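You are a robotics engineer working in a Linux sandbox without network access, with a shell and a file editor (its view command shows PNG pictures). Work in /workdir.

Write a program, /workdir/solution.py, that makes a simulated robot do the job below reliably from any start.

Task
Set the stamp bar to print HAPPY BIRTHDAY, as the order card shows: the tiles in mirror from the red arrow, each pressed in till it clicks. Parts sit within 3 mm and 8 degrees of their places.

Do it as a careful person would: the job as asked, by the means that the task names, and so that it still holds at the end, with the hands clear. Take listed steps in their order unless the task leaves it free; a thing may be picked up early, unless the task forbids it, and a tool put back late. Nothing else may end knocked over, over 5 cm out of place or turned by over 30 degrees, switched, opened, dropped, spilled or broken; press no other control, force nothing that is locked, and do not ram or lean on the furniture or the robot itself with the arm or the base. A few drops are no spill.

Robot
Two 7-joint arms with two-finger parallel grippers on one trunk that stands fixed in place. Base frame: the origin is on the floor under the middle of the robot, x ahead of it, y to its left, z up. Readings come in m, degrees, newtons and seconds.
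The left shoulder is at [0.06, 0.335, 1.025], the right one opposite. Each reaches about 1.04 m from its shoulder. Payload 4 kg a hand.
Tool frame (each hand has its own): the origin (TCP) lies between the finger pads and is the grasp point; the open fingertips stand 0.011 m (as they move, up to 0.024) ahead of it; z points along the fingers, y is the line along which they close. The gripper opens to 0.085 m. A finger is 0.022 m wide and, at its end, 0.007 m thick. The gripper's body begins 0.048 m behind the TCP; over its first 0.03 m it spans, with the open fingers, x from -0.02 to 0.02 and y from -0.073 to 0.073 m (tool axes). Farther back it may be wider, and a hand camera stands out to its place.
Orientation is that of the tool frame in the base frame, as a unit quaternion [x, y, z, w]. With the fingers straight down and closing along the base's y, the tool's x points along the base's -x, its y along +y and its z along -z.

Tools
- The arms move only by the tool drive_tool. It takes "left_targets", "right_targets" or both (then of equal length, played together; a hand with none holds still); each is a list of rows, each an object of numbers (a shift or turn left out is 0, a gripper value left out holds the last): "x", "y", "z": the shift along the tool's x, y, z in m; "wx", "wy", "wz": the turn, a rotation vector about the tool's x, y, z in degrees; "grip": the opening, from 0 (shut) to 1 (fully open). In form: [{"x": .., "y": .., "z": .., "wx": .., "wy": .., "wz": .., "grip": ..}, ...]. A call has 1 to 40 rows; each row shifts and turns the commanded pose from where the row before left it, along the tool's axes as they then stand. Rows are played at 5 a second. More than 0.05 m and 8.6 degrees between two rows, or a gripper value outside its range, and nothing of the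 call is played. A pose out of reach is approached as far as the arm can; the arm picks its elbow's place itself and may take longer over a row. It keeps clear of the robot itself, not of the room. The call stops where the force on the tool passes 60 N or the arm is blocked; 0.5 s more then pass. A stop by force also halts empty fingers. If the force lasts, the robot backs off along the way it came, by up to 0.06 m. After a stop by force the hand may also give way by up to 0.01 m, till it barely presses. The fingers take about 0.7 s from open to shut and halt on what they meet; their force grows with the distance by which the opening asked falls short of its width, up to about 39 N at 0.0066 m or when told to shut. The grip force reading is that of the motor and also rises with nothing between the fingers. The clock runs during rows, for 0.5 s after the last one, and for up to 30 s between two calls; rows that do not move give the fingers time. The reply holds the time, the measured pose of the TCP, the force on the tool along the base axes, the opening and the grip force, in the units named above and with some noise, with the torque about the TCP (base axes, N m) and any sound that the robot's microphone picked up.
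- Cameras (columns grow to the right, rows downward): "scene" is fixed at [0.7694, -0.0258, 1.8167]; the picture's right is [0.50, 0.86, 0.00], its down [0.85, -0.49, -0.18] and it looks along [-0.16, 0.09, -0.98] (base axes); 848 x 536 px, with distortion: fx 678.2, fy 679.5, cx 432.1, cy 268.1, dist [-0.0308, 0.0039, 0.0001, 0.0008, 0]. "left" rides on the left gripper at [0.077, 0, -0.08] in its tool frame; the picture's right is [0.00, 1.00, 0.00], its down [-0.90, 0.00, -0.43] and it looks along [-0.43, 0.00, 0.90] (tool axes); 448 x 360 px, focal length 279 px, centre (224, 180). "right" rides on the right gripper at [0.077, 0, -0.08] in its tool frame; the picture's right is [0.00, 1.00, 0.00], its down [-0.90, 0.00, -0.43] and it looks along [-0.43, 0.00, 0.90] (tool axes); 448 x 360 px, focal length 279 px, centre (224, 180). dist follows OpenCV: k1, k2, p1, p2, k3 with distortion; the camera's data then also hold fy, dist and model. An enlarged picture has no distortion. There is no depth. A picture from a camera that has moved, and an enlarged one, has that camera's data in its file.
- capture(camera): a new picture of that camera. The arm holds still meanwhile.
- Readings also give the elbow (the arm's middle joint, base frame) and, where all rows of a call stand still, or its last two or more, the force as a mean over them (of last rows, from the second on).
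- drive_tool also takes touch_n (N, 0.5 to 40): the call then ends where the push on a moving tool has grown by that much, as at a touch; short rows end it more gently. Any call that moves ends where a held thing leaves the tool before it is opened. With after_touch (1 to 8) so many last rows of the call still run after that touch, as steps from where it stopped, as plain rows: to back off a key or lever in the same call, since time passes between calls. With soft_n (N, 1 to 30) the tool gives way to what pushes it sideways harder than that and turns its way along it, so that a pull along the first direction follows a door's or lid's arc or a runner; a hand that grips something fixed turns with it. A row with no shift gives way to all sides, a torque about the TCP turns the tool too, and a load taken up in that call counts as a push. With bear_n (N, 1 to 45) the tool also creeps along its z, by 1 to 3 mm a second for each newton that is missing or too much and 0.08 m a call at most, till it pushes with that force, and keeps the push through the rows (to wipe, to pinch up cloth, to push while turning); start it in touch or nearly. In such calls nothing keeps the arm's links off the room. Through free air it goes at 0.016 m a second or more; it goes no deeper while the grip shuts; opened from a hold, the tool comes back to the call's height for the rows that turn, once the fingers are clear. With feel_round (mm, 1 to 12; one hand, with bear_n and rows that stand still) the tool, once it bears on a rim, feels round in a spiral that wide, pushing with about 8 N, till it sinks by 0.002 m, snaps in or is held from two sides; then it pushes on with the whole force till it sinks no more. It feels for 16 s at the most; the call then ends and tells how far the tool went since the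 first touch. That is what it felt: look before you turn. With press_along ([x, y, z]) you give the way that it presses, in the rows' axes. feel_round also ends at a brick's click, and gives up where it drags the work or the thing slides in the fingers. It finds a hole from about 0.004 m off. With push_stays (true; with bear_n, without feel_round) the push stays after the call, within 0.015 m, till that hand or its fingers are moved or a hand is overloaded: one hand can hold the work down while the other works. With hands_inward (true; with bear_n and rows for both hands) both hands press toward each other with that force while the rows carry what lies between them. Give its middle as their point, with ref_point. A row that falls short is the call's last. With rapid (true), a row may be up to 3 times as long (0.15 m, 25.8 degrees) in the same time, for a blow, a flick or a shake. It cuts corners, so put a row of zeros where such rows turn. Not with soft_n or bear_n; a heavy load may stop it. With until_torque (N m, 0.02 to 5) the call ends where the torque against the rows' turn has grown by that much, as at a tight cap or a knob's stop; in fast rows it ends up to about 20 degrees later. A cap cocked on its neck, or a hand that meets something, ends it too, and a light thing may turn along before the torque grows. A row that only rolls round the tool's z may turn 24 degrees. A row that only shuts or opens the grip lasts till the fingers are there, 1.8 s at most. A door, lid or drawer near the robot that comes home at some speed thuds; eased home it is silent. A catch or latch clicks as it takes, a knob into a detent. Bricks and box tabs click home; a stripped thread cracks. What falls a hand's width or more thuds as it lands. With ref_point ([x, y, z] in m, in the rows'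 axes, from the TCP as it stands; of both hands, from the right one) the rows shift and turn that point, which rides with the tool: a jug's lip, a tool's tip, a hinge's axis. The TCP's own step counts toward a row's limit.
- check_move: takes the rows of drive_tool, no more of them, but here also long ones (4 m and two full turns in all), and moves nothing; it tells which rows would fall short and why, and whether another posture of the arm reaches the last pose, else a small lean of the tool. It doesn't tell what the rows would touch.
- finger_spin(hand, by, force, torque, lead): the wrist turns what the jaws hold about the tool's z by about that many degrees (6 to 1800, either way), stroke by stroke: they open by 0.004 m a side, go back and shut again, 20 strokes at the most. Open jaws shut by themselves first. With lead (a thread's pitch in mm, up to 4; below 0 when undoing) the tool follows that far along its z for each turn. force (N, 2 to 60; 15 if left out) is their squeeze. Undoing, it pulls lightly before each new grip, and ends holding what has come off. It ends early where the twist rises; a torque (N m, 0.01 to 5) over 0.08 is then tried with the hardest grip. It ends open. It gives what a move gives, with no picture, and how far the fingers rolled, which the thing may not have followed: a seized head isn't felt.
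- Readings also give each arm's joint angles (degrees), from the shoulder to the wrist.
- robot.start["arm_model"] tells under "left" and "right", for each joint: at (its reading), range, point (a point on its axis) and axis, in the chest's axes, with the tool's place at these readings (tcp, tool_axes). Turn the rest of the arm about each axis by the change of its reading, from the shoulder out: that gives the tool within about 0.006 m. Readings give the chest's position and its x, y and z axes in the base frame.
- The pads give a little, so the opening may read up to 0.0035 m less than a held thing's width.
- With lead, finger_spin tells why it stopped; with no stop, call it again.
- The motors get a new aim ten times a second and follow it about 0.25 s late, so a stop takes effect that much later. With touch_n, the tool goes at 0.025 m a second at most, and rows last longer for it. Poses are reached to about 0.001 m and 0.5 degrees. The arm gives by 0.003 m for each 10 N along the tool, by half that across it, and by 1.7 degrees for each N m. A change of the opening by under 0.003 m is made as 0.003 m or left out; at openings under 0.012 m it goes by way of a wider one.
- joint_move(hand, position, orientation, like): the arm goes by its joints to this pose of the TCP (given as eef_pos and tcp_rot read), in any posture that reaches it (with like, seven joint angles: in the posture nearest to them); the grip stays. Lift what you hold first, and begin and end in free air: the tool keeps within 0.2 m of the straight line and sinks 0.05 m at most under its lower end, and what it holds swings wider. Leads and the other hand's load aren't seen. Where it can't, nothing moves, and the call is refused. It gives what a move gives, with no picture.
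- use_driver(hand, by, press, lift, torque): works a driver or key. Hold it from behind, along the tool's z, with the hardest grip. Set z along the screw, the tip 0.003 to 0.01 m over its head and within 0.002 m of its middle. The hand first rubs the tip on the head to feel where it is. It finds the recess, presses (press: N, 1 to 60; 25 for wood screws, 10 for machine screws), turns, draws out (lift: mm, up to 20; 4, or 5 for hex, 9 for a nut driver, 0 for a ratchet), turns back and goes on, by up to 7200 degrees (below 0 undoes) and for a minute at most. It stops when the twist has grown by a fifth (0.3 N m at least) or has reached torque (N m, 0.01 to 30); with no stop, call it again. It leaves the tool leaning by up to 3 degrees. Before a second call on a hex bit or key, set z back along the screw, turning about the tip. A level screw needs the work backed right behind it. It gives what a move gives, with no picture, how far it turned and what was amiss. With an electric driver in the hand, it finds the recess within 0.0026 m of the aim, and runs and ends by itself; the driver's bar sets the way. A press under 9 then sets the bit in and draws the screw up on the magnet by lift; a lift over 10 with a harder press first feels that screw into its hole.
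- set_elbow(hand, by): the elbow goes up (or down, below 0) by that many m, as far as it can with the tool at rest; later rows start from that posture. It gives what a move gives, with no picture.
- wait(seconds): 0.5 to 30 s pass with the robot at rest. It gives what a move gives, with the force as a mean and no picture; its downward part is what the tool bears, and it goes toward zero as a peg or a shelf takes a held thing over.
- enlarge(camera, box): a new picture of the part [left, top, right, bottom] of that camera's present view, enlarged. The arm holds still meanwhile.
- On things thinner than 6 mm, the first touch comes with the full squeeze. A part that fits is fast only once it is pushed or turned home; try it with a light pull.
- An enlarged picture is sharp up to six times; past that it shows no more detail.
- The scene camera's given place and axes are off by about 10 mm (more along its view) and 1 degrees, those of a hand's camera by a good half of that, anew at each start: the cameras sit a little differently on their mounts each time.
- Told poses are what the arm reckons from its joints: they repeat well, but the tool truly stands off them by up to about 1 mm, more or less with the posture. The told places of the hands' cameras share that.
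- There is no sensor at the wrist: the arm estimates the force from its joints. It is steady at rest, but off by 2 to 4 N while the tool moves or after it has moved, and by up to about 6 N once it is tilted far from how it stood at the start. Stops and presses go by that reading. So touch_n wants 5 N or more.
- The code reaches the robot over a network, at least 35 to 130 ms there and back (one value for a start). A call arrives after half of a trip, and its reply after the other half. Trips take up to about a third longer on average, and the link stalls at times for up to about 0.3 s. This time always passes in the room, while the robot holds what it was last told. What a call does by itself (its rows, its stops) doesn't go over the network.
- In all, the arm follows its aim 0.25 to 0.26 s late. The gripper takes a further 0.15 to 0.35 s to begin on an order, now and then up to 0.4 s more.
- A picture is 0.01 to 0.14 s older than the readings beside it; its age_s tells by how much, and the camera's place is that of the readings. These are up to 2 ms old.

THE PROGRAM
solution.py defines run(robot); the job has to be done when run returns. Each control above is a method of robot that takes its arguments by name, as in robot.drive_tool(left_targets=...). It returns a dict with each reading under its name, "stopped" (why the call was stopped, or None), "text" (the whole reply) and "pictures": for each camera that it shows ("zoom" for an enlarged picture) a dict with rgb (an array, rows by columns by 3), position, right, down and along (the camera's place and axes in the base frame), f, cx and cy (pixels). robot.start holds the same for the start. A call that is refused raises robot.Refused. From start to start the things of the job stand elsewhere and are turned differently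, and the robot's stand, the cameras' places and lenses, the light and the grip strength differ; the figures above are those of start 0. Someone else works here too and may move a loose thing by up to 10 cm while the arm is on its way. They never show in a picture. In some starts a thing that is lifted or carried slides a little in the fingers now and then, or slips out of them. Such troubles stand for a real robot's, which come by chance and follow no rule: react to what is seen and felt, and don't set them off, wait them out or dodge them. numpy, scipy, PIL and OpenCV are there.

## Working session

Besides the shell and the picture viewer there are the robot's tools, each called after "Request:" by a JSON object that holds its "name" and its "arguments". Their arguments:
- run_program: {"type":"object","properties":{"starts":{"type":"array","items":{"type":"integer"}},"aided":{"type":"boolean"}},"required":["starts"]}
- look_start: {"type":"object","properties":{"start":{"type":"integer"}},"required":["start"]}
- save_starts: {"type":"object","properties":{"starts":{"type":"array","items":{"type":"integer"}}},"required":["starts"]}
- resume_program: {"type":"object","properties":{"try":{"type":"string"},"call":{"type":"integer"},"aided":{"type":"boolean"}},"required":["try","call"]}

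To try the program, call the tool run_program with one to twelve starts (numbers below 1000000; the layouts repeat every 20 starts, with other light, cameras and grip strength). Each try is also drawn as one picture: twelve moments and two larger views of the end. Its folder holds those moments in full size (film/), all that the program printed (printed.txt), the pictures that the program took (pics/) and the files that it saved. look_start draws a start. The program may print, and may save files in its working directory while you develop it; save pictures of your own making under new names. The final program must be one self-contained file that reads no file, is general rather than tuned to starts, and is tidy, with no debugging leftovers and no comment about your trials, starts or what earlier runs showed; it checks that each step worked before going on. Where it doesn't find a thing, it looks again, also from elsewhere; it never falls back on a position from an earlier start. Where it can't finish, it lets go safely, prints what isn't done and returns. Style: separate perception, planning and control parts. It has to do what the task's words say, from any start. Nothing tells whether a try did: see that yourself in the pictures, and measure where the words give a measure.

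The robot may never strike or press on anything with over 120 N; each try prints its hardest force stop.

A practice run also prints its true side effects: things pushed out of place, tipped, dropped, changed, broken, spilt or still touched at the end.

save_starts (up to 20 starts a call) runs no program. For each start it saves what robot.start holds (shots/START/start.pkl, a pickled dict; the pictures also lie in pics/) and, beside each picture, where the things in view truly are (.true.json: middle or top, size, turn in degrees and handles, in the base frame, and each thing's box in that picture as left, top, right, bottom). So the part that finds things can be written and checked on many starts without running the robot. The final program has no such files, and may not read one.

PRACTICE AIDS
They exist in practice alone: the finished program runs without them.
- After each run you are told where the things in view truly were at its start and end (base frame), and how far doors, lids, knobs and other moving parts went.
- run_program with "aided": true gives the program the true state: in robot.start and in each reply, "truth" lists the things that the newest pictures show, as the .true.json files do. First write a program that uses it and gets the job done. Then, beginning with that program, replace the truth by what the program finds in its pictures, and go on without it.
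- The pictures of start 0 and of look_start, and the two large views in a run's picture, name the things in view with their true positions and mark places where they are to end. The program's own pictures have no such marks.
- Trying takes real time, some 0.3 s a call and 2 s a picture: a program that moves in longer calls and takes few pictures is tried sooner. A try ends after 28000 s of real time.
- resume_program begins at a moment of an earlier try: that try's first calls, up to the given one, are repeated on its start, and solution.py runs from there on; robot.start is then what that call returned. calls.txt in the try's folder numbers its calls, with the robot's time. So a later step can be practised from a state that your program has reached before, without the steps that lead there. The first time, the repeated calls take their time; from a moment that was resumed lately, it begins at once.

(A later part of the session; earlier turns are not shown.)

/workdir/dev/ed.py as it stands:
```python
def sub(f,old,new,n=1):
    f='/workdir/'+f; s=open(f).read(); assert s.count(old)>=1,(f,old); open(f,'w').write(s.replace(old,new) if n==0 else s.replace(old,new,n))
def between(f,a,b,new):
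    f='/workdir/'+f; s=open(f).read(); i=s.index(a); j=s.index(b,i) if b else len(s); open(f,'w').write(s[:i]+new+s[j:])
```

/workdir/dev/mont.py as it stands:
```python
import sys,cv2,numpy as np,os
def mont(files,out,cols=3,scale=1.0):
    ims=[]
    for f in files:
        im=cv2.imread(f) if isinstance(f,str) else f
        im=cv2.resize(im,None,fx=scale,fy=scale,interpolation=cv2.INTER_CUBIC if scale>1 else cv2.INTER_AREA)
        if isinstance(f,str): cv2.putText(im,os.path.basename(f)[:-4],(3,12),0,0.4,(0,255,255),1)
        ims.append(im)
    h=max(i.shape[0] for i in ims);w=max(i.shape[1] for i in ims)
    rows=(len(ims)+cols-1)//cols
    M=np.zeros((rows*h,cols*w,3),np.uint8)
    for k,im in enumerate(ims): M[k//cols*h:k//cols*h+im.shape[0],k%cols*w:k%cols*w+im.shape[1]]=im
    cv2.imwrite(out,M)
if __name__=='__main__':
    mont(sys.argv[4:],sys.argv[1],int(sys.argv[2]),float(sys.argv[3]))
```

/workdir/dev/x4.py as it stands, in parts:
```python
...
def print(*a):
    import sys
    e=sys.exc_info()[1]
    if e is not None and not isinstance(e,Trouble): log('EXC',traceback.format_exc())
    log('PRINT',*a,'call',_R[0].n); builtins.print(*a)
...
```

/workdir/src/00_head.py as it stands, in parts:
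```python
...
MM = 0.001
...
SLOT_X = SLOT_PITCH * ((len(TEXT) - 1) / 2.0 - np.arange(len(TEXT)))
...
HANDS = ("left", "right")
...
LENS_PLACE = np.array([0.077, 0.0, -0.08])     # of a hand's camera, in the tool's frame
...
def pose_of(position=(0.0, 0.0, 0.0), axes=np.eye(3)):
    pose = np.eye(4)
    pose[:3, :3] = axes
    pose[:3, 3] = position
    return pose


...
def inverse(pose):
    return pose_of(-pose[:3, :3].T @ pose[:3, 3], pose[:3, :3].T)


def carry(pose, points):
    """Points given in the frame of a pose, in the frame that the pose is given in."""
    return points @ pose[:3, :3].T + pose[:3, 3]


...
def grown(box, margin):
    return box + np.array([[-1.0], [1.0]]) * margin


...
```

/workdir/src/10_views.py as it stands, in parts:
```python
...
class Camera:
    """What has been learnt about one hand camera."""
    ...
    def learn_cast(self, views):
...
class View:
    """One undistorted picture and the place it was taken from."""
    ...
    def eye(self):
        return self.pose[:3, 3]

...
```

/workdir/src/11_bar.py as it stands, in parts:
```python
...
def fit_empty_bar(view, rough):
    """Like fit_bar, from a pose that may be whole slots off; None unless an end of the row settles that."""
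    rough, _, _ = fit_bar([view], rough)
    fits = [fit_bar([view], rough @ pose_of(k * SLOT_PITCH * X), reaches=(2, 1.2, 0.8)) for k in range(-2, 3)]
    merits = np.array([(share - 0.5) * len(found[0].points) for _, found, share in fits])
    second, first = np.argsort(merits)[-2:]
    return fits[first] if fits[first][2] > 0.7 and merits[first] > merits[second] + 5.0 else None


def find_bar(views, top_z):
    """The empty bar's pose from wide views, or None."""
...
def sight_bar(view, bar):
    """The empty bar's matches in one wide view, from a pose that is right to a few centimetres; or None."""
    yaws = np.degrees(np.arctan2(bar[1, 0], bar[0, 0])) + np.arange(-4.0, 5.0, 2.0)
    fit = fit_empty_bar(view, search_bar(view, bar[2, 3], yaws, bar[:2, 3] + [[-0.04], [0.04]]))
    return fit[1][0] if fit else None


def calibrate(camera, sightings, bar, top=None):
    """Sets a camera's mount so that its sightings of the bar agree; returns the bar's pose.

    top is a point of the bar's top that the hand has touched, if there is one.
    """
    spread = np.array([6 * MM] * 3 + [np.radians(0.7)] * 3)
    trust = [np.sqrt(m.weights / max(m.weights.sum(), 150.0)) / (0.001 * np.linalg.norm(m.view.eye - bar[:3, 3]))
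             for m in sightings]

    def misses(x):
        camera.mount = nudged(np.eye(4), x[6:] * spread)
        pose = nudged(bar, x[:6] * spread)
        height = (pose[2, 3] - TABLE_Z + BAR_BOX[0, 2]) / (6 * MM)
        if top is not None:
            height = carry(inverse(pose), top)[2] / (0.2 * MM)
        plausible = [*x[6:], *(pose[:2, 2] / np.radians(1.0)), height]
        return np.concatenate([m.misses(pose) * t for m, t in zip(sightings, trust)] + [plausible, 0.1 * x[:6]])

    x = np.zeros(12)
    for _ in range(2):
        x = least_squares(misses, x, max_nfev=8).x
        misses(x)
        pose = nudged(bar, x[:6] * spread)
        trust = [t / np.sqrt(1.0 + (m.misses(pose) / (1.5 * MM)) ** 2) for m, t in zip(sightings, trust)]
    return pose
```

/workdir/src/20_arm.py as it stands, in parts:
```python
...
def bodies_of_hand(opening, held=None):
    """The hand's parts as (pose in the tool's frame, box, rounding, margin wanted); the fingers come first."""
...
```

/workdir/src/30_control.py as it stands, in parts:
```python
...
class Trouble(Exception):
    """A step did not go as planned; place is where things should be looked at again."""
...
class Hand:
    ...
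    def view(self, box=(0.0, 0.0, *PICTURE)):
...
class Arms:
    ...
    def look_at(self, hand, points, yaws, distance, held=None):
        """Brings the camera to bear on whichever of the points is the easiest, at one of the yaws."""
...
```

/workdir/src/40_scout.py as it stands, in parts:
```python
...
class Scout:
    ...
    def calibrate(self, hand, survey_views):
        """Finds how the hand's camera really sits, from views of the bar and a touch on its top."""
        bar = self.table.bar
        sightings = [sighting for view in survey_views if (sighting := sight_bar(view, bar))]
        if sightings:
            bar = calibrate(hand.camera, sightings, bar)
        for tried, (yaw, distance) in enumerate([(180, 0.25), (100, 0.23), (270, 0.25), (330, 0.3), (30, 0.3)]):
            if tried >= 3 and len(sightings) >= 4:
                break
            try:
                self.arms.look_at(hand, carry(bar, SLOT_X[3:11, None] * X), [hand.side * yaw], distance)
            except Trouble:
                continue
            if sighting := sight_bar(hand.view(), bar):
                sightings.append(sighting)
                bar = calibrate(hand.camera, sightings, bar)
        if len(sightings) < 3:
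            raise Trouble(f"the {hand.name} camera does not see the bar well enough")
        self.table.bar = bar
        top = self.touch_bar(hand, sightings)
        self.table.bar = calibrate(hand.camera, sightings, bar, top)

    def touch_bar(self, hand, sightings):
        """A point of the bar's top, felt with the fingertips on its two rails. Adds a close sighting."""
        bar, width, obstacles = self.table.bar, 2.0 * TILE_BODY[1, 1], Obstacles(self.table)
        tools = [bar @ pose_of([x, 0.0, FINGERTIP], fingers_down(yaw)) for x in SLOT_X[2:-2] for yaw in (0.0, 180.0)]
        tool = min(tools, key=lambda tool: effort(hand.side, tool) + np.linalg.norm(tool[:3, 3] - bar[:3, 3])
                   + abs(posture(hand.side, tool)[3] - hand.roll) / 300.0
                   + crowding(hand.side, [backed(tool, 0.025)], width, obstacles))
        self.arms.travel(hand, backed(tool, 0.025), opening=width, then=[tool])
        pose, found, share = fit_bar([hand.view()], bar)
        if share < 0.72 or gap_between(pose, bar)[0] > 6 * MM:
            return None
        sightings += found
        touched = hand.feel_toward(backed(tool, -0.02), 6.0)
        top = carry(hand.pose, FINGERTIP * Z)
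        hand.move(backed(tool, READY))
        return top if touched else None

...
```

View /workdir/dev/m.png

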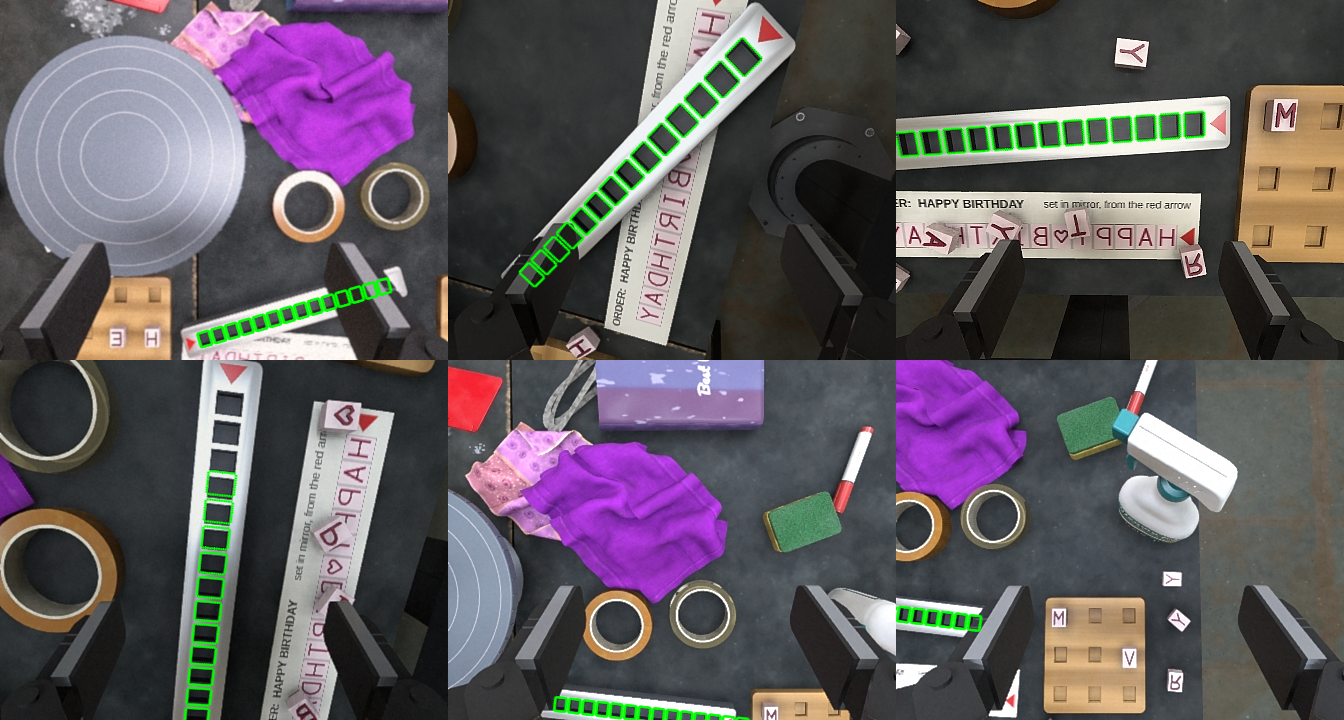

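```bash
cd /workdir/dev; cat > e.py <<'E'
exec(open('/workdir/dev/ed.py').read())
sub('11_bar.py','''def calibrate(camera, sightings, bar, top=None):
    """Sets a camera's mount so that its sightings of the bar agree; returns the bar's pose.
''','''def fit_mount(camera, sightings, bar, top=None):
    """Sets a camera's mount so that its sightings of the bar agree; returns the bar's pose.
''')
s=open('/workdir/src/11_bar.py').read().rstrip('\n')+'''


def agreeing(camera, sightings, bar):
    """The sightings, without those that the others do not bear out."""
    def discord(some):
        pose = fit_mount(camera, some, bar)
        return max(np.abs(m.misses(pose)).mean() for m in some)

    while len(sightings) > 3 and discord(sightings) > 1.3 * MM:
        sightings = min(itertools.combinations(sightings, len(sightings) - 1), key=discord)
    return list(sightings)


'''
open('/workdir/src/11_bar.py','w').write(s)
sub('11_bar.py','fits[first][2] > 0.7 and','fits[first][2] > 0.85 and')
between('40_scout.py','''        if sightings:
            bar = calibrate(hand.camera, sightings, bar)''','''    def touch_bar''','''        for tried, (yaw, distance) in enumerate([(180, 0.25), (100, 0.23), (270, 0.25), (330, 0.3), (30, 0.3), (225, 0.3)]):
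            if sightings:
                sightings = agreeing(hand.camera, sightings, bar)
                bar = fit_mount(hand.camera, sightings, bar)
            if tried >= 3 and len(sightings) >= 5:
                break
            with contextlib.suppress(Trouble):
                self.arms.look_at(hand, carry(bar, SLOT_X[3:11, None] * X), [hand.side * yaw], distance)
                sightings += filter(None, [sight_bar(hand.view(), bar)])
        if len(sightings) < 3:
            raise Trouble(f"the {hand.name} camera does not see the bar well enough")
        sightings = agreeing(hand.camera, sightings, bar)
        self.table.bar = bar = fit_mount(hand.camera, sightings, bar)
        top = self.touch_bar(hand, sightings)
        self.table.bar = fit_mount(hand.camera, sightings, bar, top)

''')
E
cat ed.py; python e.py; sed -n 50,80p ../src/40_scout.py
cat > t.py <<'E'
from lib import *
import lib
D=pickle.load(open('calib.pkl','rb'))
LENS=pose_of(LENS_PLACE,np.array([[0,1,0],[-.9,0,-.43],[-.43,0,.9]]).T); LENS[:3,:3]=Rotation.from_matrix(LENS[:3,:3]).as_matrix()
for run,(VV,truth) in D.items():
    cams={h:Camera() for h in HANDS}; V=[]
    for h,n,p,w in VV:
        v=View(p,cams[h]); v.hand=h; v.n=n; v.w=w; V.append(v)
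        v.blockers=[(v.told@inverse(LENS), grown(box, r + 1.3 * MM)) for _, box, r, _ in bodies_of_hand(w)[:4]]
    scan=V[:12]
    for h in HANDS: cams[h].learn_cast([v for v in scan if v.hand==h])
    bar=find_bar([v for v in scan if abs(v.eye[1])<.3],.779); out=[]; c=time.process_time()
    for h in HANDS:
        s=[x for v in scan if v.hand==h and (x:=sight_bar(v,bar))]; n0=n=len(s)
        for v in V[12:]:
            if v.hand==h and v.w>.08:
                if s: s=agreeing(cams[h],s,bar); bar=fit_mount(cams[h],s,bar)
                x=sight_bar(v,bar); s+=filter(None,[x]); n+=bool(x)
        s=agreeing(cams[h],s,bar); bar=fit_mount(cams[h],s,bar)
        out.append(f"{n0} {n} {len(s)} {((bar[:3,3]-truth['centre'])*1000-[0,0,9.5]).round(1)} {max(np.abs(m.misses(bar)).mean() for m in s)*1000:.2f}")
    print(run[-11:],' | '.join(out),round(time.process_time()-c))
E
time python t.py
```

```text
def sub(f,old,new,n=1):
    f='/workdir/'+f; s=open(f).read(); assert s.count(old)>=1,(f,old); open(f,'w').write(s.replace(old,new) if n==0 else s.replace(old,new,n))
def between(f,a,b,new):
    f='/workdir/'+f; s=open(f).read(); i=s.index(a); j=s.index(b,i) if b else len(s); open(f,'w').write(s[:i]+new+s[j:])
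                for hand, views in zip(hands, triplets):
                    views.append(hand.view())
            scans += [(view, stereo_points(view, partners)) for *partners, view in triplets]
        for k, hand in enumerate(hands):
            hand.camera.learn_cast([view for view, _ in scans[k::2]])
        self.arms.rest_both()
        return scans

    def calibrate(self, hand, survey_views):
        """Finds how the hand's camera really sits, from views of the bar and a touch on its top."""
        bar = self.table.bar
        sightings = [sighting for view in survey_views if (sighting := sight_bar(view, bar))]
        if sightings:
            bar = calibrate(hand.camera, sightings, bar)
        for tried, (yaw, distance) in enumerate([(180, 0.25), (100, 0.23), (270, 0.25), (330, 0.3), (30, 0.3)]):
            if tried >= 3 and len(sightings) >= 4:
                break
            try:
                self.arms.look_at(hand, carry(bar, SLOT_X[3:11, None] * X), [hand.side * yaw], distance)
            except Trouble:
                continue
            if sighting := sight_bar(hand.view(), bar):
                sightings.append(sighting)
                bar = calibrate(hand.camera, sightings, bar)
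        if len(sightings) < 3:
            raise Trouble(f"the {hand.name} camera does not see the bar well enough")
        self.table.bar = bar
        top = self.touch_bar(hand, sightings)
        self.table.bar = calibrate(hand.camera, sightings, bar, top)

    def touch_bar(self, hand, sightings):Traceback (most recent call last):
  File "/workdir/dev/e.py", line 2, in <module>
    sub('11_bar.py','''def calibrate(camera, sightings, bar, top=None):
    ~~~^^^^^^^^^^^^^^^^^^^^^^^^^^^^^^^^^^^^^^^^^^^^^^^^^^^^^^^^^^^^^^^^
        """Sets a camera's mount so that its sightings of the bar agree; returns the bar's pose.
        ^^^^^^^^^^^^^^^^^^^^^^^^^^^^^^^^^^^^^^^^^^^^^^^^^^^^^^^^^^^^^^^^^^^^^^^^^^^^^^^^^^^^^^^^
    ''','''def fit_mount(camera, sightings, bar, top=None):
    ^^^^^^^^^^^^^^^^^^^^^^^^^^^^^^^^^^^^^^^^^^^^^^^^^^^^^^^
        """Sets a camera's mount so that its sightings of the bar agree; returns the bar's pose.
        ^^^^^^^^^^^^^^^^^^^^^^^^^^^^^^^^^^^^^^^^^^^^^^^^^^^^^^^^^^^^^^^^^^^^^^^^^^^^^^^^^^^^^^^^
    ''')
    ^^^^
  File "<string>", line 2, in sub
FileNotFoundError: [Errno 2] No such file or directory: '/workdir/11_bar.py'
Traceback (most recent call last):
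  File "/workdir/dev/t.py", line 17, in <module>
    if s: s=agreeing(cams[h],s,bar); bar=fit_mount(cams[h],s,bar)
            ^^^^^^^^
NameError: name 'agreeing' is not defined

real	0m11.744s
user	0m9.877s
sys	0m0.419s
```

```bash
cd /workdir/dev; sed -i "s#f='/workdir/'+f;#f='/workdir/'+(f if '/' in f else 'src/'+f);#g" ed.py; python e.py && time python t.py
```

```text
/010_start0 3 6 6 [0.4 0.3 1. ] 0.30 | 2 5 5 [ 1.  -0.3  2. ] 0.32 2
/010_start1 4 7 7 [-0.7 -0.5  1.3] 0.26 | 2 7 7 [-0.  -0.1  0.9] 0.25 6
/010_start3 4 7 7 [0.1 0.4 3. ] 0.41 | 2 5 5 [ 0.1 -0.3  2. ] 0.69 3
/010_start6 2 7 7 [-0.8  0.4  1.2] 0.28 | 3 6 6 [ 0.4 -0.7  4.1] 0.29 4
011_start10 3 8 8 [1.  0.7 1.6] 0.67 | 4 9 9 [0.1 0.3 1.2] 0.34 3
/011_start2 3 8 8 [-0.2 -0.4 -0.7] 0.51 | 3 6 6 [-0.8 -0.2  3. ] 0.26 4
/011_start3 4 7 7 [0.1 0.4 3.3] 0.35 | 2 5 5 [ 0.  -0.5  2.3] 0.73 2
/011_start4 2 6 6 [ 0.3 -0.6 -2.4] 0.33 | 3 6 6 [ 0.9 -0.5  2.8] 0.18 3
/011_start5 3 6 6 [-0.3  0.1  2.6] 0.34 | 4 7 7 [-0.1 -0.3  0.5] 0.30 2
/011_start7 2 6 6 [-0.2 -0.1 -0.2] 0.29 | 4 7 7 [ 0.1 -0.5  1.5] 0.41 3
/011_start8 2 7 7 [ 1.7 -0.3  0. ] 0.31 | 3 3 3 [ 6.6 -5.8  2. ] 0.19 2
/011_start9 3 6 6 [-0.8  0.8  0.1] 0.29 | 2 5 5 [-0.6  1.1 -0.4] 0.25 2
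real	2m12.331s
user	2m14.962s
sys	0m0.706s
```

```bash
cd /workdir; grep -vE '^\[[0-9]+\]   (#|bar|in hand|wriggle|press)' runs/011_start2/log.txt | cut -c1-190 | head -75
```

```text
[82]  calibrated left [0.539  0.0185 0.7792] [ 0.03 -0.37]
[104]  calibrated right [0.5492 0.0298 0.7809] [-0.02 -0.23]
[132] SURVEY call 134 real 288 cpu 27 bar [0.5492 0.0298 0.7809] -90 20 D:1.17[0.592 0.337 0.767]y148t1 A:1.09[0.507 0.417 0.767]y61t1 E:1.10[0.489 0.304 0.775]y-91t5 I:1.17[0.487 0.109 0.76
[132]  mount [2.9 3.  3.3] [-0.73  0.12  0.06] [-0.0118  0.0501]
[132]  mount [-3.4 -1.   2.4] [-0.19 -0.17 -0.38] [ 0.0569 -0.031 ]
[132] ADVANCE 0 H call 134
[132]  plan H:1.16[0.41  0.414 0.767]y-33t1 side 1 cost 1.0 slot [ 0.   0.  14.5] p0 w27 tilt 1/0 cpu 0.2
[132]  plan H:1.15[0.419 0.081 0.769]y63t1 side -1 cost 2.1 slot [ 4.5  0.  14.5] p0 w27 tilt 1/0 cpu 0.3
[132]  plan H:1.09[0.431 0.096 0.774]y-117t1 side -1 cost 2.0 slot [-4.5  0.  14.5] p0 w27 tilt 1/0 cpu 0.3
[136]  examined H:1.17[0.405 0.422 0.771]y148t1 call 140
[136]  plan H:1.17[0.405 0.422 0.771]y148t1 side 1 cost 0.2 slot [ 0.   0.  14.5] p0 w27 tilt 1/0 cpu 0.0
[141] PRINT slot 1 (H): the fingers met something on their way down call 144
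[143]  looked over [0.405 0.422 0.771] (180, 160, 200) call 148 DAEIBY*YMVTPLRIPHAHH
[143] ADVANCE 0 H call 148
[143]  plan H:1.15[0.419 0.081 0.769]y63t1 side 1 cost 1.8 slot [-2.5  0.  14.5] p0 w27 tilt 1/0 cpu 0.3
[143]  plan H:1.09[0.431 0.096 0.774]y-117t1 side 1 cost 1.6 slot [ 4.5  0.  14.5] p0 w27 tilt 1/0 cpu 0.2
[143]  plan H:1.14[0.406 0.418 0.772]y-32t4 side 1 cost 3.0 slot [-2.2  0.  16.9] p-20 w27 tilt 18/20 cpu 0.0
[150]  examined H:1.10[0.426 0.109 0.772]y63t1 call 154
[150]  plan H:1.10[0.426 0.109 0.772]y63t1 side 1 cost 0.3 slot [ 0.   0.  14.5] p0 w27 tilt 1/0 cpu 0.0
[154] PRINT slot 1 (H): the fingers met something on their way down call 158
[158]  looked over [0.426 0.109 0.772] (180, 160, 200) call 166 DAEIBY*YMVTPLRIPHAHP*T
[158] ADVANCE 0 H call 166
[158]  plan H:1.15[0.419 0.081 0.769]y63t1 side 1 cost 1.7 slot [ 2.5  0.  14.5] p0 w27 tilt 1/0 cpu 0.2
[158]  plan H:1.14[0.406 0.418 0.772]y-32t4 side 1 cost 2.9 slot [-2.2  0.  16.9] p-20 w27 tilt 18/20 cpu 0.0
[168] PRINT slot 1 (H): the tile is not where it was call 172
[173]  looked over [0.419 0.081 0.769] (180, 160, 200) call 180 DAEIBY*YMVTPLRIPAHPHPT*YHT
[173] ADVANCE 0 H call 180
[173]  plan H:1.14[0.406 0.418 0.772]y-32t4 side 1 cost 2.9 slot [-2.2  0.  16.9] p-20 w27 tilt 18/20 cpu 0.0
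[173]  plan H:1.11[0.426 0.109 0.773]y-118t0 side 1 cost 0.7 slot [ 0.   0.  14.5] p0 w27 tilt 0/0 cpu 0.1
[173]  plan H:1.08[0.414 0.087 0.773]y-117t13 side 1 cost 5.3 slot [-5.6  0.  17.4] p-10 w27 tilt 21/10 cpu 0.7
[183] PRINT slot 1 (H): the tile is not where it was call 186
[187]  looked over [0.426 0.109 0.773] (180, 160, 200) call 193 DAEIBY*YMVTPLRIPAHPPTYHTAH*
[195]  looked over [0.426 0.109 0.773] (0, 30, 330) call 205 DAEIBY*YMVTPLRIPAHPPTYHTAH*HTRBLI
[195] ADVANCE 0 H call 205
[195]  plan H:1.14[0.406 0.418 0.772]y-32t4 side 1 cost 3.2 slot [-2.2  0.  16.9] p-20 w27 tilt 18/20 cpu 0.0
[195]  plan H:1.08[0.414 0.087 0.773]y-117t13 side -1 cost 23.0 PARK [0.416 0.192] [ 7.9  0.  24.3] p50 w20 tilt 40/50 cpu 8.4
[195]  plan H:1.10[0.435 0.08  0.772]y63t1 side -1 cost 26.7 PARK [0.416 0.192] [ 7.9  0.  24.3] p50 w20 tilt 49/50 cpu 8.0
[195]  plan H:1.08[0.436 0.11  0.769]y63t13 side -1 cost 3.6 slot [ 4.5  0.  14.5] p0 w27 tilt 13/0 cpu 0.6
[224]  examined H:1.15[0.406 0.42  0.774]y148t1 call 211
[224]  plan H:1.15[0.406 0.42  0.774]y148t1 side 1 cost 2.7 slot [-2.2  0.  16.9] p-20 w27 tilt 19/20 cpu 0.0
[229] PRINT slot 1 (H): the fingers met something on their way down call 215
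[231]  looked over [0.406 0.42  0.774] (180, 160, 200) call 219 DAEIBY*YMVTPLRIPAPPTYHTAH*HTRBLIH
[231] ADVANCE 0 H call 219
[231]  plan H:1.08[0.414 0.087 0.773]y-117t13 side -1 cost 23.0 PARK [0.416 0.192] [ 7.9  0.  24.3] p50 w20 tilt 40/50 cpu 8.5
[231]  plan H:1.10[0.435 0.08  0.772]y63t1 side -1 cost 26.7 PARK [0.416 0.192] [ 7.9  0.  24.3] p50 w20 tilt 49/50 cpu 8.6
[231]  plan H:1.08[0.436 0.11  0.769]y63t13 side -1 cost 3.6 slot [ 4.5  0.  14.5] p0 w27 tilt 13/0 cpu 0.7
[231]  plan H:1.15[0.406 0.419 0.771]y-32t4 side 1 cost 9.7 PARK [0.464 0.192] [ 1.1  0.  14.6] p10 w20 tilt 7/10 cpu 0.3
[257] PRINT slot 1 (H): the tile is not where it was call 227
[265]  looked over [0.436 0.11  0.769] (180, 160, 200) call 237 DAEIBY*YMVTPLRIPAPPTYTAH*TRBLIHAHH
[273]  looked over [0.436 0.11  0.769] (0, 30, 330) call 245 DAEIBY*YMVTPLRIPAPPTYTAH*TRBLIHAHHA
[273] ADVANCE 0 H call 245
[273]  plan H:1.10[0.435 0.08  0.772]y63t1 side -1 cost 28.2 PARK [0.404 0.192] [ 7.9  0.  24.3] p50 w20 tilt 49/50 cpu 8.0
[273]  plan H:1.15[0.406 0.419 0.771]y-32t4 side 1 cost 9.8 PARK [0.464 0.024] [ 1.1  0.  14.6] p10 w20 tilt 7/10 cpu 0.2
[273]  plan H:1.12[0.43  0.095 0.774]y63t1 side 1 cost 10.3 slot [ 6.5  0.  20.4] p20 w27 tilt 19/20 cpu 1.2
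[273]  plan H:1.15[0.416 0.087 0.769]y-118t2 None cpu 15.7
[307] PRINT slot 1 (H): the tile is not where it was call 251
[311]  looked over [0.406 0.419 0.771] (180, 160, 200) call 255 DAEIBY*YMVTPLRIPAPPTYTAH*TRBLIAHHAHH
[311] ADVANCE 1 A call 255
[311]  plan A:1.09[0.507 0.417 0.767]y61t1 side 1 cost 0.9 slot [ 0.   0.  14.5] p0 w27 tilt 1/0 cpu 0.0
[311]  plan A:1.08[0.436 0.126 0.769]y38t8 None cpu 15.8
[311]  plan A:1.14[0.455 0.126 0.773]y38t2 None cpu 17.3
[311]  plan A:1.14[0.449 0.14  0.774]y38t0 side 1 cost 14.8 PARK [0.464 0.024] [-1.1  0.  18.6] p-10 w20 tilt 10/10 cpu 5.7
[311]  plan A:1.11[0.453 0.156 0.767]y38t2 side 1 cost 17.2 PARK [0.416 0.192] [ 7.1  0.  21.6] p30 w27 tilt 32/30 cpu 7.7
[346] PRINT slot 2 (A): the tile is not where it was call 261
[350]  looked over [0.507 0.417 0.767] (180, 160, 200) call 265 DEIBY*YMVTPLRIPAPPTYTAH*TRBLIAHHAHHAA
[350] ADVANCE 1 A call 265
[350]  plan A:1.08[0.436 0.126 0.769]y38t8 None cpu 17.1
[350]  plan A:1.14[0.455 0.126 0.773]y38t2 None cpu 16.8
[350]  plan A:1.14[0.449 0.14  0.774]y38t0 side 1 cost 14.8 PARK [0.464 0.024] [-1.1  0.  18.6] p-10 w20 tilt 10/10 cpu 5.7
[350]  plan A:1.11[0.453 0.156 0.767]y38t2 side 1 cost 17.3 PARK [0.416 0.192] [ 7.1  0.  21.6] p30 w27 tilt 32/30 cpu 7.9
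[350]  plan A:1.13[0.513 0.444 0.772]y62t0 side 1 cost 0.7 slot [ 0.   0.  14.5] p0 w27 tilt 0/0 cpu 0.0
[350]  plan A:1.09[0.503 0.422 0.769]y61t3 side 1 cost 0.8 slot [ 0.   0.  14.5] p0 w27 tilt 3/0 cpu 0.0
[385] PRINT slot 2 (A): the tile is not where it was call 271
[388]  looked over [0.513 0.444 0.772] (180, 160, 200) call 275 DEIBY*YMVTPLRIPAPPTYTAH*TRBLIAHHAHHAA
[393]  looked over [0.513 0.444 0.772] (0, 30, 330) call 281 DEIBY*YMVTPLRIPAPPTYTAH*TRBLIAHHAHHAAAED
```

```bash
cd /workdir; grep -vE '^\[[0-9]+\]   (#|bar|in hand|wriggle|press)' runs/011_start7/log.txt | cut -c1-200 | sed -n 1,60p
```

```text
[82]  calibrated left [ 0.4638 -0.0362  0.7786] [-0.01  0.1 ]
[108]  calibrated right [ 0.4641 -0.0364  0.7803] [ 0.04 -0.03]
[150] SURVEY call 164 real 339 cpu 40 bar [ 0.4641 -0.0364  0.7803] -87 18 D:1.18[0.503 0.273 0.77 ]y147t2 E:1.14[0.384 0.27  0.778]y-87t1 P:1.11[ 0.574 -0.29   0.776]y-83t1 Y:1.09[ 0.488 -0.425  0.77
[150]  mount [ 0.4 -2.  -1.7] [ 0.16 -0.26  0.07] [-0.0633  0.0732]
[150]  mount [-2.9  2.2 13.3] [ 0.2  -0.37  0.05] [0.0041 0.0044]
[150] ADVANCE 0 H call 164
[150]  plan H:1.17[0.51  0.204 0.77 ]y-114t1 side -1 cost 16.6 PARK [ 0.284 -0.012] [-7.1  0.  19.6] p-30 w20 tilt 30/30 cpu 5.4
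[150]  plan H:1.14[0.312 0.414 0.772]y-105t0 side -1 cost 3.4 slot [ 2.2  0.  16.9] p20 w27 tilt 20/20 cpu 0.0
[162]  examined H:1.13[0.312 0.414 0.772]y-105t2 call 170
[162]  plan H:1.13[0.312 0.414 0.772]y-105t2 side -1 cost 2.9 slot [ 2.2  0.  16.9] p20 w27 tilt 18/20 cpu 0.0
[167]  picked [ 1.6  0.  17.8] p20 w27 0.0269
[181] ADVANCE 1 A call 186
[181]  plan A:1.16[0.578 0.089 0.774]y-139t0 side 1 cost 13.7 PARK [ 0.296 -0.096] [-5.4  0.  18.6] p-30 w27 tilt 30/30 cpu 4.7
[197]  examined A:1.14[0.579 0.091 0.77 ]y-139t1 call 194
[197]  plan A:1.14[0.579 0.091 0.77 ]y-139t1 side 1 cost 13.9 PARK [ 0.296 -0.096] [-5.4  0.  18.6] p-30 w27 tilt 31/30 cpu 3.7
[206]  picked [-5.3  0.  17.8] p-30 w27 0.0269
[216]  put down A:1.14[ 0.296 -0.096  0.771]y30t0
[216] ADVANCE 1 A call 205
[216]  plan A:1.14[ 0.296 -0.096  0.771]y30t0 side 1 cost 0.5 slot [ 2.5  0.  14.5] p0 w27 tilt 0/0 cpu 0.0
[220]  examined A:1.12[ 0.296 -0.096  0.77 ]y30t1 call 211
[220]  plan A:1.12[ 0.296 -0.096  0.77 ]y30t1 side 1 cost 0.4 slot [ 2.5  0.  14.5] p0 w27 tilt 1/0 cpu 0.0
[225]  picked [ 2.6 -0.  14.4] p-0 w27 0.0273
[241] ADVANCE 1 A call 227
[241]  plan A:1.12[ 0.473 -0.155  0.786]y-86t0 side 1 cost 0.7 slot [ 2.5  0.  14.5] p0 w27 tilt 0/0 cpu 0.0
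[245]  examined A:1.15[ 0.472 -0.155  0.782]y-86t1 call 233
[245]  PRESS HOME
[253] ADVANCE 2 P call 240
[253]  plan P:1.11[ 0.574 -0.29   0.776]y-83t1 side -1 cost 1.9 slot [-3.6  0.  15. ] p-10 w27 tilt 11/10 cpu 0.1
[253]  plan P:1.10[ 0.368 -0.089  0.771]y-48t2 side 1 cost 0.5 slot [ 2.5  0.  14.5] p0 w27 tilt 2/0 cpu 0.0
[257]  examined P:1.09[ 0.368 -0.088  0.772]y-48t1 call 246
[257]  plan P:1.09[ 0.368 -0.088  0.772]y-48t1 side 1 cost 0.3 slot [ 2.5  0.  14.5] p0 w27 tilt 1/0 cpu 0.0
[262]  picked [ 1.5 -0.  14.9] p-0 w27 0.0269
[275] ADVANCE 3 P call 262
[275]  plan P:1.11[ 0.574 -0.29   0.776]y-83t1 side -1 cost 1.9 slot [-3.6  0.  15. ] p-10 w27 tilt 11/10 cpu 0.1
[285]  examined P:1.16[ 0.575 -0.289  0.772]y-84t1 call 270
[285]  plan P:1.16[ 0.575 -0.289  0.772]y-84t1 side -1 cost 1.2 slot [-3.6  0.  15. ] p-10 w27 tilt 11/10 cpu 0.1
[290]  picked [-3.4  0.  14.3] p-10 w27 0.0269
[302] ADVANCE 4 Y call 286
[302]  plan Y:1.09[ 0.488 -0.425  0.771]y151t1 side -1 cost 1.3 slot [ 1.3  0.  14.2] p-10 w27 tilt 11/10 cpu 0.1
[302]  plan Y:1.18[ 0.301 -0.429  0.773]y171t1 side -1 cost 2.3 slot [-3.6  0.  15. ] p-10 w27 tilt 9/10 cpu 0.0
[307]  examined Y:1.16[ 0.489 -0.424  0.772]y151t0 call 292
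[307]  plan Y:1.16[ 0.489 -0.424  0.772]y151t0 side -1 cost 1.0 slot [ 1.3  0.  14.2] p-10 w27 tilt 10/10 cpu 0.0
[312]  picked [ 0.5  0.  14. ] p-10 w27 0.0269
[330] ADVANCE 5 * call 308
[330]  plan *:1.07[ 0.385 -0.185  0.778]y92t9 side -1 cost 1.6 slot [ 1.3  0.  14.2] p-10 w27 tilt 12/10 cpu 0.0
[338]  examined *:1.14[ 0.384 -0.183  0.774]y96t1 call 314
[338]  plan *:1.14[ 0.384 -0.183  0.774]y96t1 side -1 cost 1.0 slot [ 1.3  0.  14.2] p-10 w27 tilt 10/10 cpu 0.0
[343]  picked [ 1.3  0.  14. ] p-10 w27 0.0269
[360] ADVANCE 6 B call 330
[360]  plan B:1.10[0.354 0.087 0.774]y-134t2 side -1 cost 0.6 slot [-2.5  0.  14.5] p0 w27 tilt 2/0 cpu 0.0
[366]  examined B:1.06[0.354 0.085 0.774]y-134t1 call 336
[366]  plan B:1.06[0.354 0.085 0.774]y-134t1 side -1 cost 0.3 slot [-2.5  0.  14.5] p0 w27 tilt 1/0 cpu 0.0
[371]  picked [-1.7  0.  14.3] p-0 w27 0.0273
[385] ADVANCE 7 I call 352
[385]  plan I:1.08[ 0.349 -0.027  0.774]y-23t0 side -1 cost 0.4 slot [-2.5  0.  14.5] p0 w27 tilt 0/0 cpu 0.0
[390]  examined I:1.13[ 0.35  -0.027  0.774]y-23t1 call 358
[390]  plan I:1.13[ 0.35  -0.027  0.774]y-23t1 side -1 cost 0.3 slot [-2.5  0.  14.5] p0 w27 tilt 1/0 cpu 0.0
[395]  picked [-2.7  0.  14. ] p-0 w27 0.0269
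[409] ADVANCE 8 R call 374
[409]  plan R:1.17[ 0.371 -0.425  0.774]y109t1 side -1 cost 1.1 slot [-2.5  0.  14.5] p0 w27 tilt 1/0 cpu 0.0
```

```bash
cd /workdir; grep -n 'ADVANCE 12' runs/011_start7/log.txt | head -3; awk '/ADVANCE 12/{f=1} f' runs/011_start7/log.txt | cut -c1-170 | head -70;  awk '/ADVANCE 1 A call 205/{f=1} /ADVANCE 2/{f=0} f' runs/011_start7/log.txt | cut -c1-170
```

```text
193:[568] ADVANCE 12 A call 490
201:[590] ADVANCE 12 A call 507
206:[619] ADVANCE 12 A call 536
[568] ADVANCE 12 A call 490
[568]  plan None:0.99[0.424 0.165 0.768]y130t91 side 1 cost 22.9 PARK [ 0.26  -0.072] [ 7.9  0.  25.6] p60 w27 tilt 31/60 cpu 2.3
[573]  examined A:1.13[0.424 0.165 0.77 ]y-92t90 call 496
[573]  plan A:1.13[0.424 0.165 0.77 ]y-92t90 side 1 cost 21.9 PARK [ 0.26  -0.072] [ 7.9  0.  23.6] p60 w27 tilt 30/60 cpu 2.3
[581]  picked [ 8.3 -0.  23.8] p60 w27 0.0269
[585]   in hand 503 [ 8.1 -0.1 23.6] p60 w0
[589]   # 506  ['heard: thud']
[590]  put down A:1.13[ 0.26  -0.072  0.77 ]y30t0
[590] ADVANCE 12 A call 507
[590]  plan A:1.13[ 0.26  -0.072  0.77 ]y30t0 side -1 cost 1.5 slot [-2.5  0.  14.5] p0 w27 tilt 0/1 cpu 0.0
[604] PRINT slot 13 (A): the tile is not where it was call 515
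[610]  looked over [ 0.26  -0.072  0.77 ] (180, 160, 200) call 525 EVMLY
[619]  looked over [ 0.26  -0.072  0.77 ] (0, 30, 330) call 536 EVMLY
[619] ADVANCE 12 A call 536
[629]  looked over [ 0.26  -0.072  0.77 ] (180, 160, 200) call 544 EVMLY
[636]  looked over [ 0.26  -0.072  0.77 ] (0, 30, 330) call 555 EVMLY?
[636]  plan None:0.75[ 0.349 -0.162  0.777]y86t86 side -1 cost 19.1 PARK [ 0.356 -0.024] [-4.2  0.  18. ] p-40 w20 tilt 46/40 cpu 1.6
[648] PRINT slot 13 (A): the tile is not where it was call 561
[654]  looked over [ 0.349 -0.162  0.777] (180, 160, 200) call 571 EVMLYR
[654] ADVANCE 12 A call 571
[654]  plan R:0.85[ 0.35  -0.     0.767]y-87t3 side -1 cost 9.2 PARK [ 0.368 -0.084] [ 0.   0.  14.5] p0 w27 tilt 3/0 cpu 0.3
[666] PRINT slot 13 (A): the tile is not where it was call 577
[669]  looked over [ 0.35  -0.     0.767] (180, 160, 200) call 586 EVMLYA
[669] ADVANCE 12 A call 586
[669]  plan A:1.01[ 0.353 -0.136  0.771]y-89t7 side -1 cost 0.9 slot [-2.5  0.  14.5] p0 w27 tilt 7/1 cpu 0.0
[679] PRINT slot 13 (A): the tile is not where it was call 592
[683]  looked over [ 0.353 -0.136  0.771] (180, 160, 200) call 602 EVMLY
[693]  looked over [ 0.353 -0.136  0.771] (0, 30, 330) call 612 EVMLYTI
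[693] ADVANCE 12 A call 612
[693]  plan T:0.85[0.345 0.031 0.774]y-57t84 side 1 cost 14.3 PARK [ 0.296 -0.096] [ 6.6  0.  20.7] p50 w27 tilt 35/50 cpu 0.8
[693]  plan I:0.80[ 0.347 -0.008  0.766]y95t74 side 1 cost 14.1 PARK [ 0.296 -0.096] [ 6.6  0.  20.7] p50 w27 tilt 24/50 cpu 0.8
[710] PRINT slot 13 (A): the tile is not where it was call 620
[714]  looked over [ 0.347 -0.008  0.766] (180, 160, 200) call 630 EVMLYTY
[714] ADVANCE 12 A call 630
[714]  plan Y:1.18[ 0.301 -0.429  0.773]y171t1 side 1 cost 10.0 PARK [ 0.368 -0.084] [ 2.2  0.  14.9] p20 w20 tilt 21/20 cpu 0.2
[714]  plan T:0.85[0.345 0.031 0.774]y-57t84 side 1 cost 14.0 PARK [ 0.296 -0.096] [ 5.   0.  18.8] p50 w27 tilt 35/50 cpu 0.9
[714]  plan Y:1.02[0.342 0.111 0.769]y-87t8 side 1 cost 9.2 PARK [ 0.368 -0.084] [ 0.   0.  14.5] p0 w20 tilt 8/0 cpu 0.3
[724] PRINT slot 13 (A): the tile is not where it was call 636
[726]  looked over [0.342 0.111 0.769] (180, 160, 200) call 644 EVMLYT
[735]  looked over [0.342 0.111 0.769] (0, 30, 330) call 652 EVMLYPPT
[735] ADVANCE 13 Y call 652
[735]  plan Y:1.18[ 0.301 -0.429  0.773]y171t1 side -1 cost 4.1 slot [-1.1  0.  14.6] p-10 w27 tilt 9/11 cpu 0.1
[748]  examined Y:1.16[ 0.301 -0.43   0.772]y171t1 call 660
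[748]  plan Y:1.16[ 0.301 -0.43   0.772]y171t1 side -1 cost 3.4 slot [-1.1  0.  14.6] p-10 w27 tilt 9/11 cpu 0.1
[754]  picked [-1.5  0.  14.2] p-10 w27 0.0273
[758]   in hand 667 [-1.4  0.  14.2] p-10 w0
[758]   bar 668 [0.7 0.1 0.1]
[759]   in hand 670 [-1.4  0.  14.2] p-10 w0
[759]   bar 671 [0.4 0.3 0.1]
[764]   wriggle 672 [-1.  -0.2  2.8] clicks 8
[766]   # 673 40.0 ['heard: snap']
[766]   press 673 [-1.1 -0.1  1.4] clicks 9
[768]   bar 676 [-0.1 -0.3 -0. ]
[772]   bar 679 [ 0.1 -0.1  0.4]
[772]   bar 680 [ 0.  -0.  -0.1]
[772]   bar 681 [0.  0.  0.1]
[774]   bar 684 [-0.9 -0.2 -0.1]
[774]   bar 685 [-0.   0.1  0. ]
[774]   bar 686 [-0.  -0.2  0. ]
[774] PROOF 686 {0: -0.3, 1: -0.2, 2: -0.5, 3: -0.5, 4: -0.9, 5: -0.6, 6: -0.1, 7: 0.2, 8: 0.2, 9: -0.9, 10: -0.7, 11: 0.1, 13: 0.1}
[774] ADVANCE 12 A call 686
[774]  plan P:0.89[ 0.352 -0.102  0.768]y-92t64 side -1 cost 12.6 PARK [ 0.284 -0.036] [ 6.1  0.  19.6] p40 w27 tilt 24/40 cpu 1.4
[774]  plan P:0.89[ 0.353 -0.122  0.771]y-98t73 side -1 cost 14.3 PARK [ 0.284 -0.036] [ 6.1  0.  17.6] p40 w27 tilt 33/40 cpu 1.7
[774]  plan T:1.00[0.345 0.035 0.771]y-86t5 side -1 cost 8.9 PARK [ 0.356 -0.024] [ 0.   0.  14.5] p0 w20 tilt 5/0 cpu 0.2
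[781] PRINT slot 13 (A): the tile is not where it was call 692
[784]  looked over [0.345 0.035 0.771] (180, 160, 200) call 702 EVML??P
[784] ADVANCE 12 A call 702
[784]  plan None:0.82[0.343 0.07  0.768]y93t178 side 1 cost 40.9 PARK [ 0.248 -0.036] [ 1.1  0.  29.9] p150 w27 tilt 31/60 cpu 2.7
[784]  plan None:0.84[ 0.348 -0.035  0.767]y93t175 side -1 cost 38.0 PARK [0.284 0.012] [-0.6  0.  32.9] p150 w27 tilt 26/60 cpu 1.9
[784]  plan P:1.03[ 0.352 -0.116  0.767]y-87t4 side -1 cost 9.3 PARK [ 0.356 -0.108] [ 0.   0.  14.5] p0 w20 tilt 4/0 cpu 0.3
[216] ADVANCE 1 A call 205
[216]  plan A:1.14[ 0.296 -0.096  0.771]y30t0 side 1 cost 0.5 slot [ 2.5  0.  14.5] p0 w27 tilt 0/0 cpu 0.0
[220]  examined A:1.12[ 0.296 -0.096  0.77 ]y30t1 call 211
[220]  plan A:1.12[ 0.296 -0.096  0.77 ]y30t1 side 1 cost 0.4 slot [ 2.5  0.  14.5] p0 w27 tilt 1/0 cpu 0.0
[225]  picked [ 2.6 -0.  14.4] p-0 w27 0.0273
[229]   in hand 218 [ 2.5 -0.2 14.3] p0 w0
[229]   bar 219 [-0.3 -0.3 -0.1]
[230]   in hand 221 [ 2.5 -0.3 14.3] p0 w0
[230]   bar 222 NOT SEEN
[235]   wriggle 223 [0.3 1.2 3.1] clicks 0
[237]   press 224 [0.3 0.8 2.6] clicks 0
[239]   # 225 40.0 ['stopped in row 2 (left hand) touch']
[239]   press 225 [0.  0.9 1.6] clicks 0
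[241] ADVANCE 1 A call 227
[241]  plan A:1.12[ 0.473 -0.155  0.786]y-86t0 side 1 cost 0.7 slot [ 2.5  0.  14.5] p0 w27 tilt 0/0 cpu 0.0
[245]  examined A:1.15[ 0.472 -0.155  0.782]y-86t1 call 233
[245]  PRESS HOME
[248]   # 236 6.0 ['stopped in row 1 (left hand) touch']
[250]   # 237 40.0 ['heard: snap']
[250]   press 237 None clicks 1
```

```bash
cd /workdir; awk '/ADVANCE 7 I/{f=1} /ADVANCE 9/{f=0} f' runs/011_start3/log.txt | cut -c1-170 | head -50; grep -E 'ADVANCE|PROOF|END' runs/011_start3/log.txt | tr '\n' ' ' | cut -c1-1800; tail -3 runs/011_start3/printed.txt
```

```text
[428] ADVANCE 7 I call 367
[428]  plan I:1.16[0.739 0.484 0.771]y88t1 side 1 cost 10.9 PARK [0.656 0.072] [ 2.2  0.  16.9] p20 w20 tilt 21/20 cpu 0.9
[434]  examined I:1.18[0.74  0.484 0.771]y88t1 call 373
[434]  plan I:1.18[0.74  0.484 0.771]y88t1 side 1 cost 10.9 PARK [0.656 0.072] [ 2.2  0.  16.9] p20 w20 tilt 19/20 cpu 0.8
[440]  picked [ 1.6 -0.  16.9] p20 w20 0.0205
[446]   in hand 380 [ 1.1  0.  19.8] p19 w0
[450]   in hand 383 [ 1.1  0.1 19.8] p19 w0
[455]  put down I:1.18[0.656 0.072 0.772]y90t0
[455] ADVANCE 7 I call 387
[455]  plan I:1.18[0.656 0.072 0.772]y90t0 side 1 cost 8.7 PARK [0.656 0.072] [ 0.   0.  14.5] p0 w20 tilt 0/0 cpu 0.9
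[460]  examined I:1.17[0.655 0.072 0.77 ]y-90t1 call 393
[460]  plan I:1.17[0.655 0.072 0.77 ]y-90t1 side 1 cost 8.7 PARK [0.656 0.072] [ 0.   0.  14.5] p0 w20 tilt 1/0 cpu 0.9
[466]  picked [-0.3  0.  15. ] p-0 w20 0.0205
[471]   in hand 400 [-0.3  0.1 15. ] p-0 w0
[476]  put down I:1.17[0.656 0.072 0.771]y90t0
[476] ADVANCE 7 I call 404
[476]  plan I:1.17[0.656 0.072 0.771]y90t0 side 1 cost 8.6 PARK [0.656 0.072] [ 0.   0.  14.5] p0 w20 tilt 0/0 cpu 0.9
[480]  examined I:1.16[0.657 0.072 0.77 ]y-90t1 call 410
[480]  plan I:1.16[0.657 0.072 0.77 ]y-90t1 side 1 cost 8.7 PARK [0.656 0.072] [ 0.   0.  14.5] p0 w20 tilt 1/0 cpu 1.1
[486]  picked [-0.1  0.  14.1] p-0 w20 0.0205
[492]   in hand 417 [-0.2  0.1 14.1] p-0 w0
[497]  put down I:1.16[0.656 0.072 0.772]y90t0
[497] ADVANCE 7 I call 421
[497]  plan I:1.16[0.656 0.072 0.772]y90t0 side 1 cost 8.6 PARK [0.656 0.072] [ 0.   0.  14.5] p0 w20 tilt 0/0 cpu 0.9
[501]  examined I:1.17[0.657 0.071 0.77 ]y91t1 call 427
[501]  plan I:1.17[0.657 0.071 0.77 ]y91t1 side 1 cost 8.7 PARK [0.656 0.072] [ 0.   0.  14.5] p0 w20 tilt 1/0 cpu 0.9
[507]  picked [-0.3  0.  14.5] p0 w20 0.0205
[513]   in hand 434 [-0.   0.1 14.7] p-0 w0
[518]  put down I:1.17[0.656 0.073 0.771]y-90t0
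[518] ADVANCE 7 I call 438
[518]  plan I:1.17[0.656 0.073 0.771]y-90t0 side 1 cost 8.6 PARK [0.656 0.072] [ 0.   0.  14.5] p0 w20 tilt 0/0 cpu 0.9
[522]  examined I:1.14[0.656 0.073 0.769]y90t1 call 444
[522]  plan I:1.14[0.656 0.073 0.769]y90t1 side 1 cost 8.8 PARK [0.656 0.072] [ 0.   0.  14.5] p0 w20 tilt 1/0 cpu 1.0
[528]  picked [-0.2 -0.  14.4] p-0 w20 0.0205
[534]   in hand 451 [-0.1  0.1 14.6] p-0 w0
[539]  put down I:1.14[0.656 0.072 0.771]y-60t0
[539] ADVANCE 7 I call 455
[539]  plan I:1.14[0.656 0.072 0.771]y-60t0 side 1 cost 8.6 PARK [0.656 0.072] [ 0.   0.  14.5] p0 w20 tilt 0/0 cpu 0.5
[542]  examined I:1.16[0.657 0.073 0.77 ]y120t1 call 461
[542]  plan I:1.16[0.657 0.073 0.77 ]y120t1 side 1 cost 8.8 PARK [0.656 0.072] [ 0.   0.  14.5] p0 w20 tilt 1/0 cpu 0.5
[548]  picked [-0.4 -0.  15.2] p0 w20 0.0205
[554]   in hand 468 [-0.1  0.1 15.4] p0 w0
[559]  put down I:1.16[0.656 0.073 0.772]y-60t0
[559] ADVANCE 7 I call 472
[559]  plan I:1.16[0.656 0.073 0.772]y-60t0 side 1 cost 8.6 PARK [0.656 0.072] [ 0.   0.  14.5] p0 w20 tilt 0/0 cpu 0.5
[562]  examined I:1.17[0.656 0.073 0.77 ]y120t0 call 478
[562]  plan I:1.17[0.656 0.073 0.77 ]y120t0 side 1 cost 8.7 PARK [0.656 0.072] [ 0.   0.  14.5] p0 w20 tilt 0/0 cpu 0.7
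[568]  picked [ 0.2  0.  14.3] p-0 w20 0.0205
[574]   in hand 485 [ 0.1  0.  14.3] p-0 w0
[579]  put down I:1.17[0.656 0.072 0.773]y-60t1
[128] ADVANCE 0 H call 133 [154] ADVANCE 0 H call 155 [172] ADVANCE 1 A call 170 [189] ADVANCE 1 A call 183 [228] ADVANCE 2 P call 211 [259] ADVANCE 3 P call 235 [285] ADVANCE 3 P call 254 [310] ADVANCE 4 Y call 276 [331] ADVANCE 4 Y call 296 [357] ADVANCE 5 * call 319 [397] ADVANCE 6 B call 343 [428] ADVANCE 7 I call 367 [455] ADVANCE 7 I call 387 [476] ADVANCE 7 I call 404 [497] ADVANCE 7 I call 421 [518] ADVANCE 7 I call 438 [539] ADVANCE 7 I call 455 [559] ADVANCE 7 I call 472 [579] ADVANCE 8 R call 489 [603] ADVANCE 8 R call 506 [633] ADVANCE 9 T call 528 [661] ADVANCE 10 H call 552 [694] ADVANCE 10 H call 566 [742] ADVANCE 10 H call 586 [769] ADVANCE 10 H call 592 [801] ADVANCE 10 H call 608 [852] ADVANCE 10 H call 636 [909] ADVANCE 10 H call 664 [948] ADVANCE 11 D call 688 [982] ADVANCE 11 D call 704 [1010] ADVANCE 12 A call 729 [1041] ADVANCE 13 Y call 752 [1069] ADVANCE 13 Y call 772 [1108] PROOF 806 {0: 0.6, 1: 0.4, 2: -1.3, 3: 0.2, 4: -0.6, 5: -0.4, 6: 0.1, 8: 0.2, 9: 0.6, 11: 0.1, 12: -0.3, 13: -0.2} [1108] ADVANCE 7 I call 806 [1124] ADVANCE 7 I call 823 [1141] ADVANCE 7 I call 843 [1157] ADVANCE 7 I call 860 [1172] ADVANCE 7 I call 877 [1188] ADVANCE 7 I call 894 [1204] ADVANCE 7 I call 911 [1220] ADVANCE 10 H call 928 [1250] ADVANCE 10 H call 943 [1295] ADVANCE 10 H call 964 [1330] PROOF 996 {0: -0.3, 1: -0.2, 2: -0.0, 3: 0.3, 4: -0.9, 5: -0.9, 6: -0.1, 8: -0.0, 9: 0.1, 10: 0.4, 11: -0.1, 12: -0.7, 13: -0.4} [1330] ADVANCE 7 I call 996 [1346] ADVANCE 7 I call 1013 [1365] ADVANCE 7 I call 1030 [1380] ADVANCE 7 I call 1047 [1400] ADVANCE 7 I call 1064 [1419] ADVANCE 7 I call 1081 [1438] ADVANCE 7 I call 1098 [1457] PROOF 1125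 {0: -0.1, 1: -0.1, 2: 0.0, 3: 0.3, 4: -0.8, 5: -0.7, 6: 0.0, 8: 0.1, 9: 0.2, 10: 0.4, 11: -0.2, 12: -0.6, 13: -0.5} [1457] ADVANCE 7 
slot 11 (H): the tile is not where it was
slot 11 (H): the tile is not where it was
Not done: I in slot 8
```

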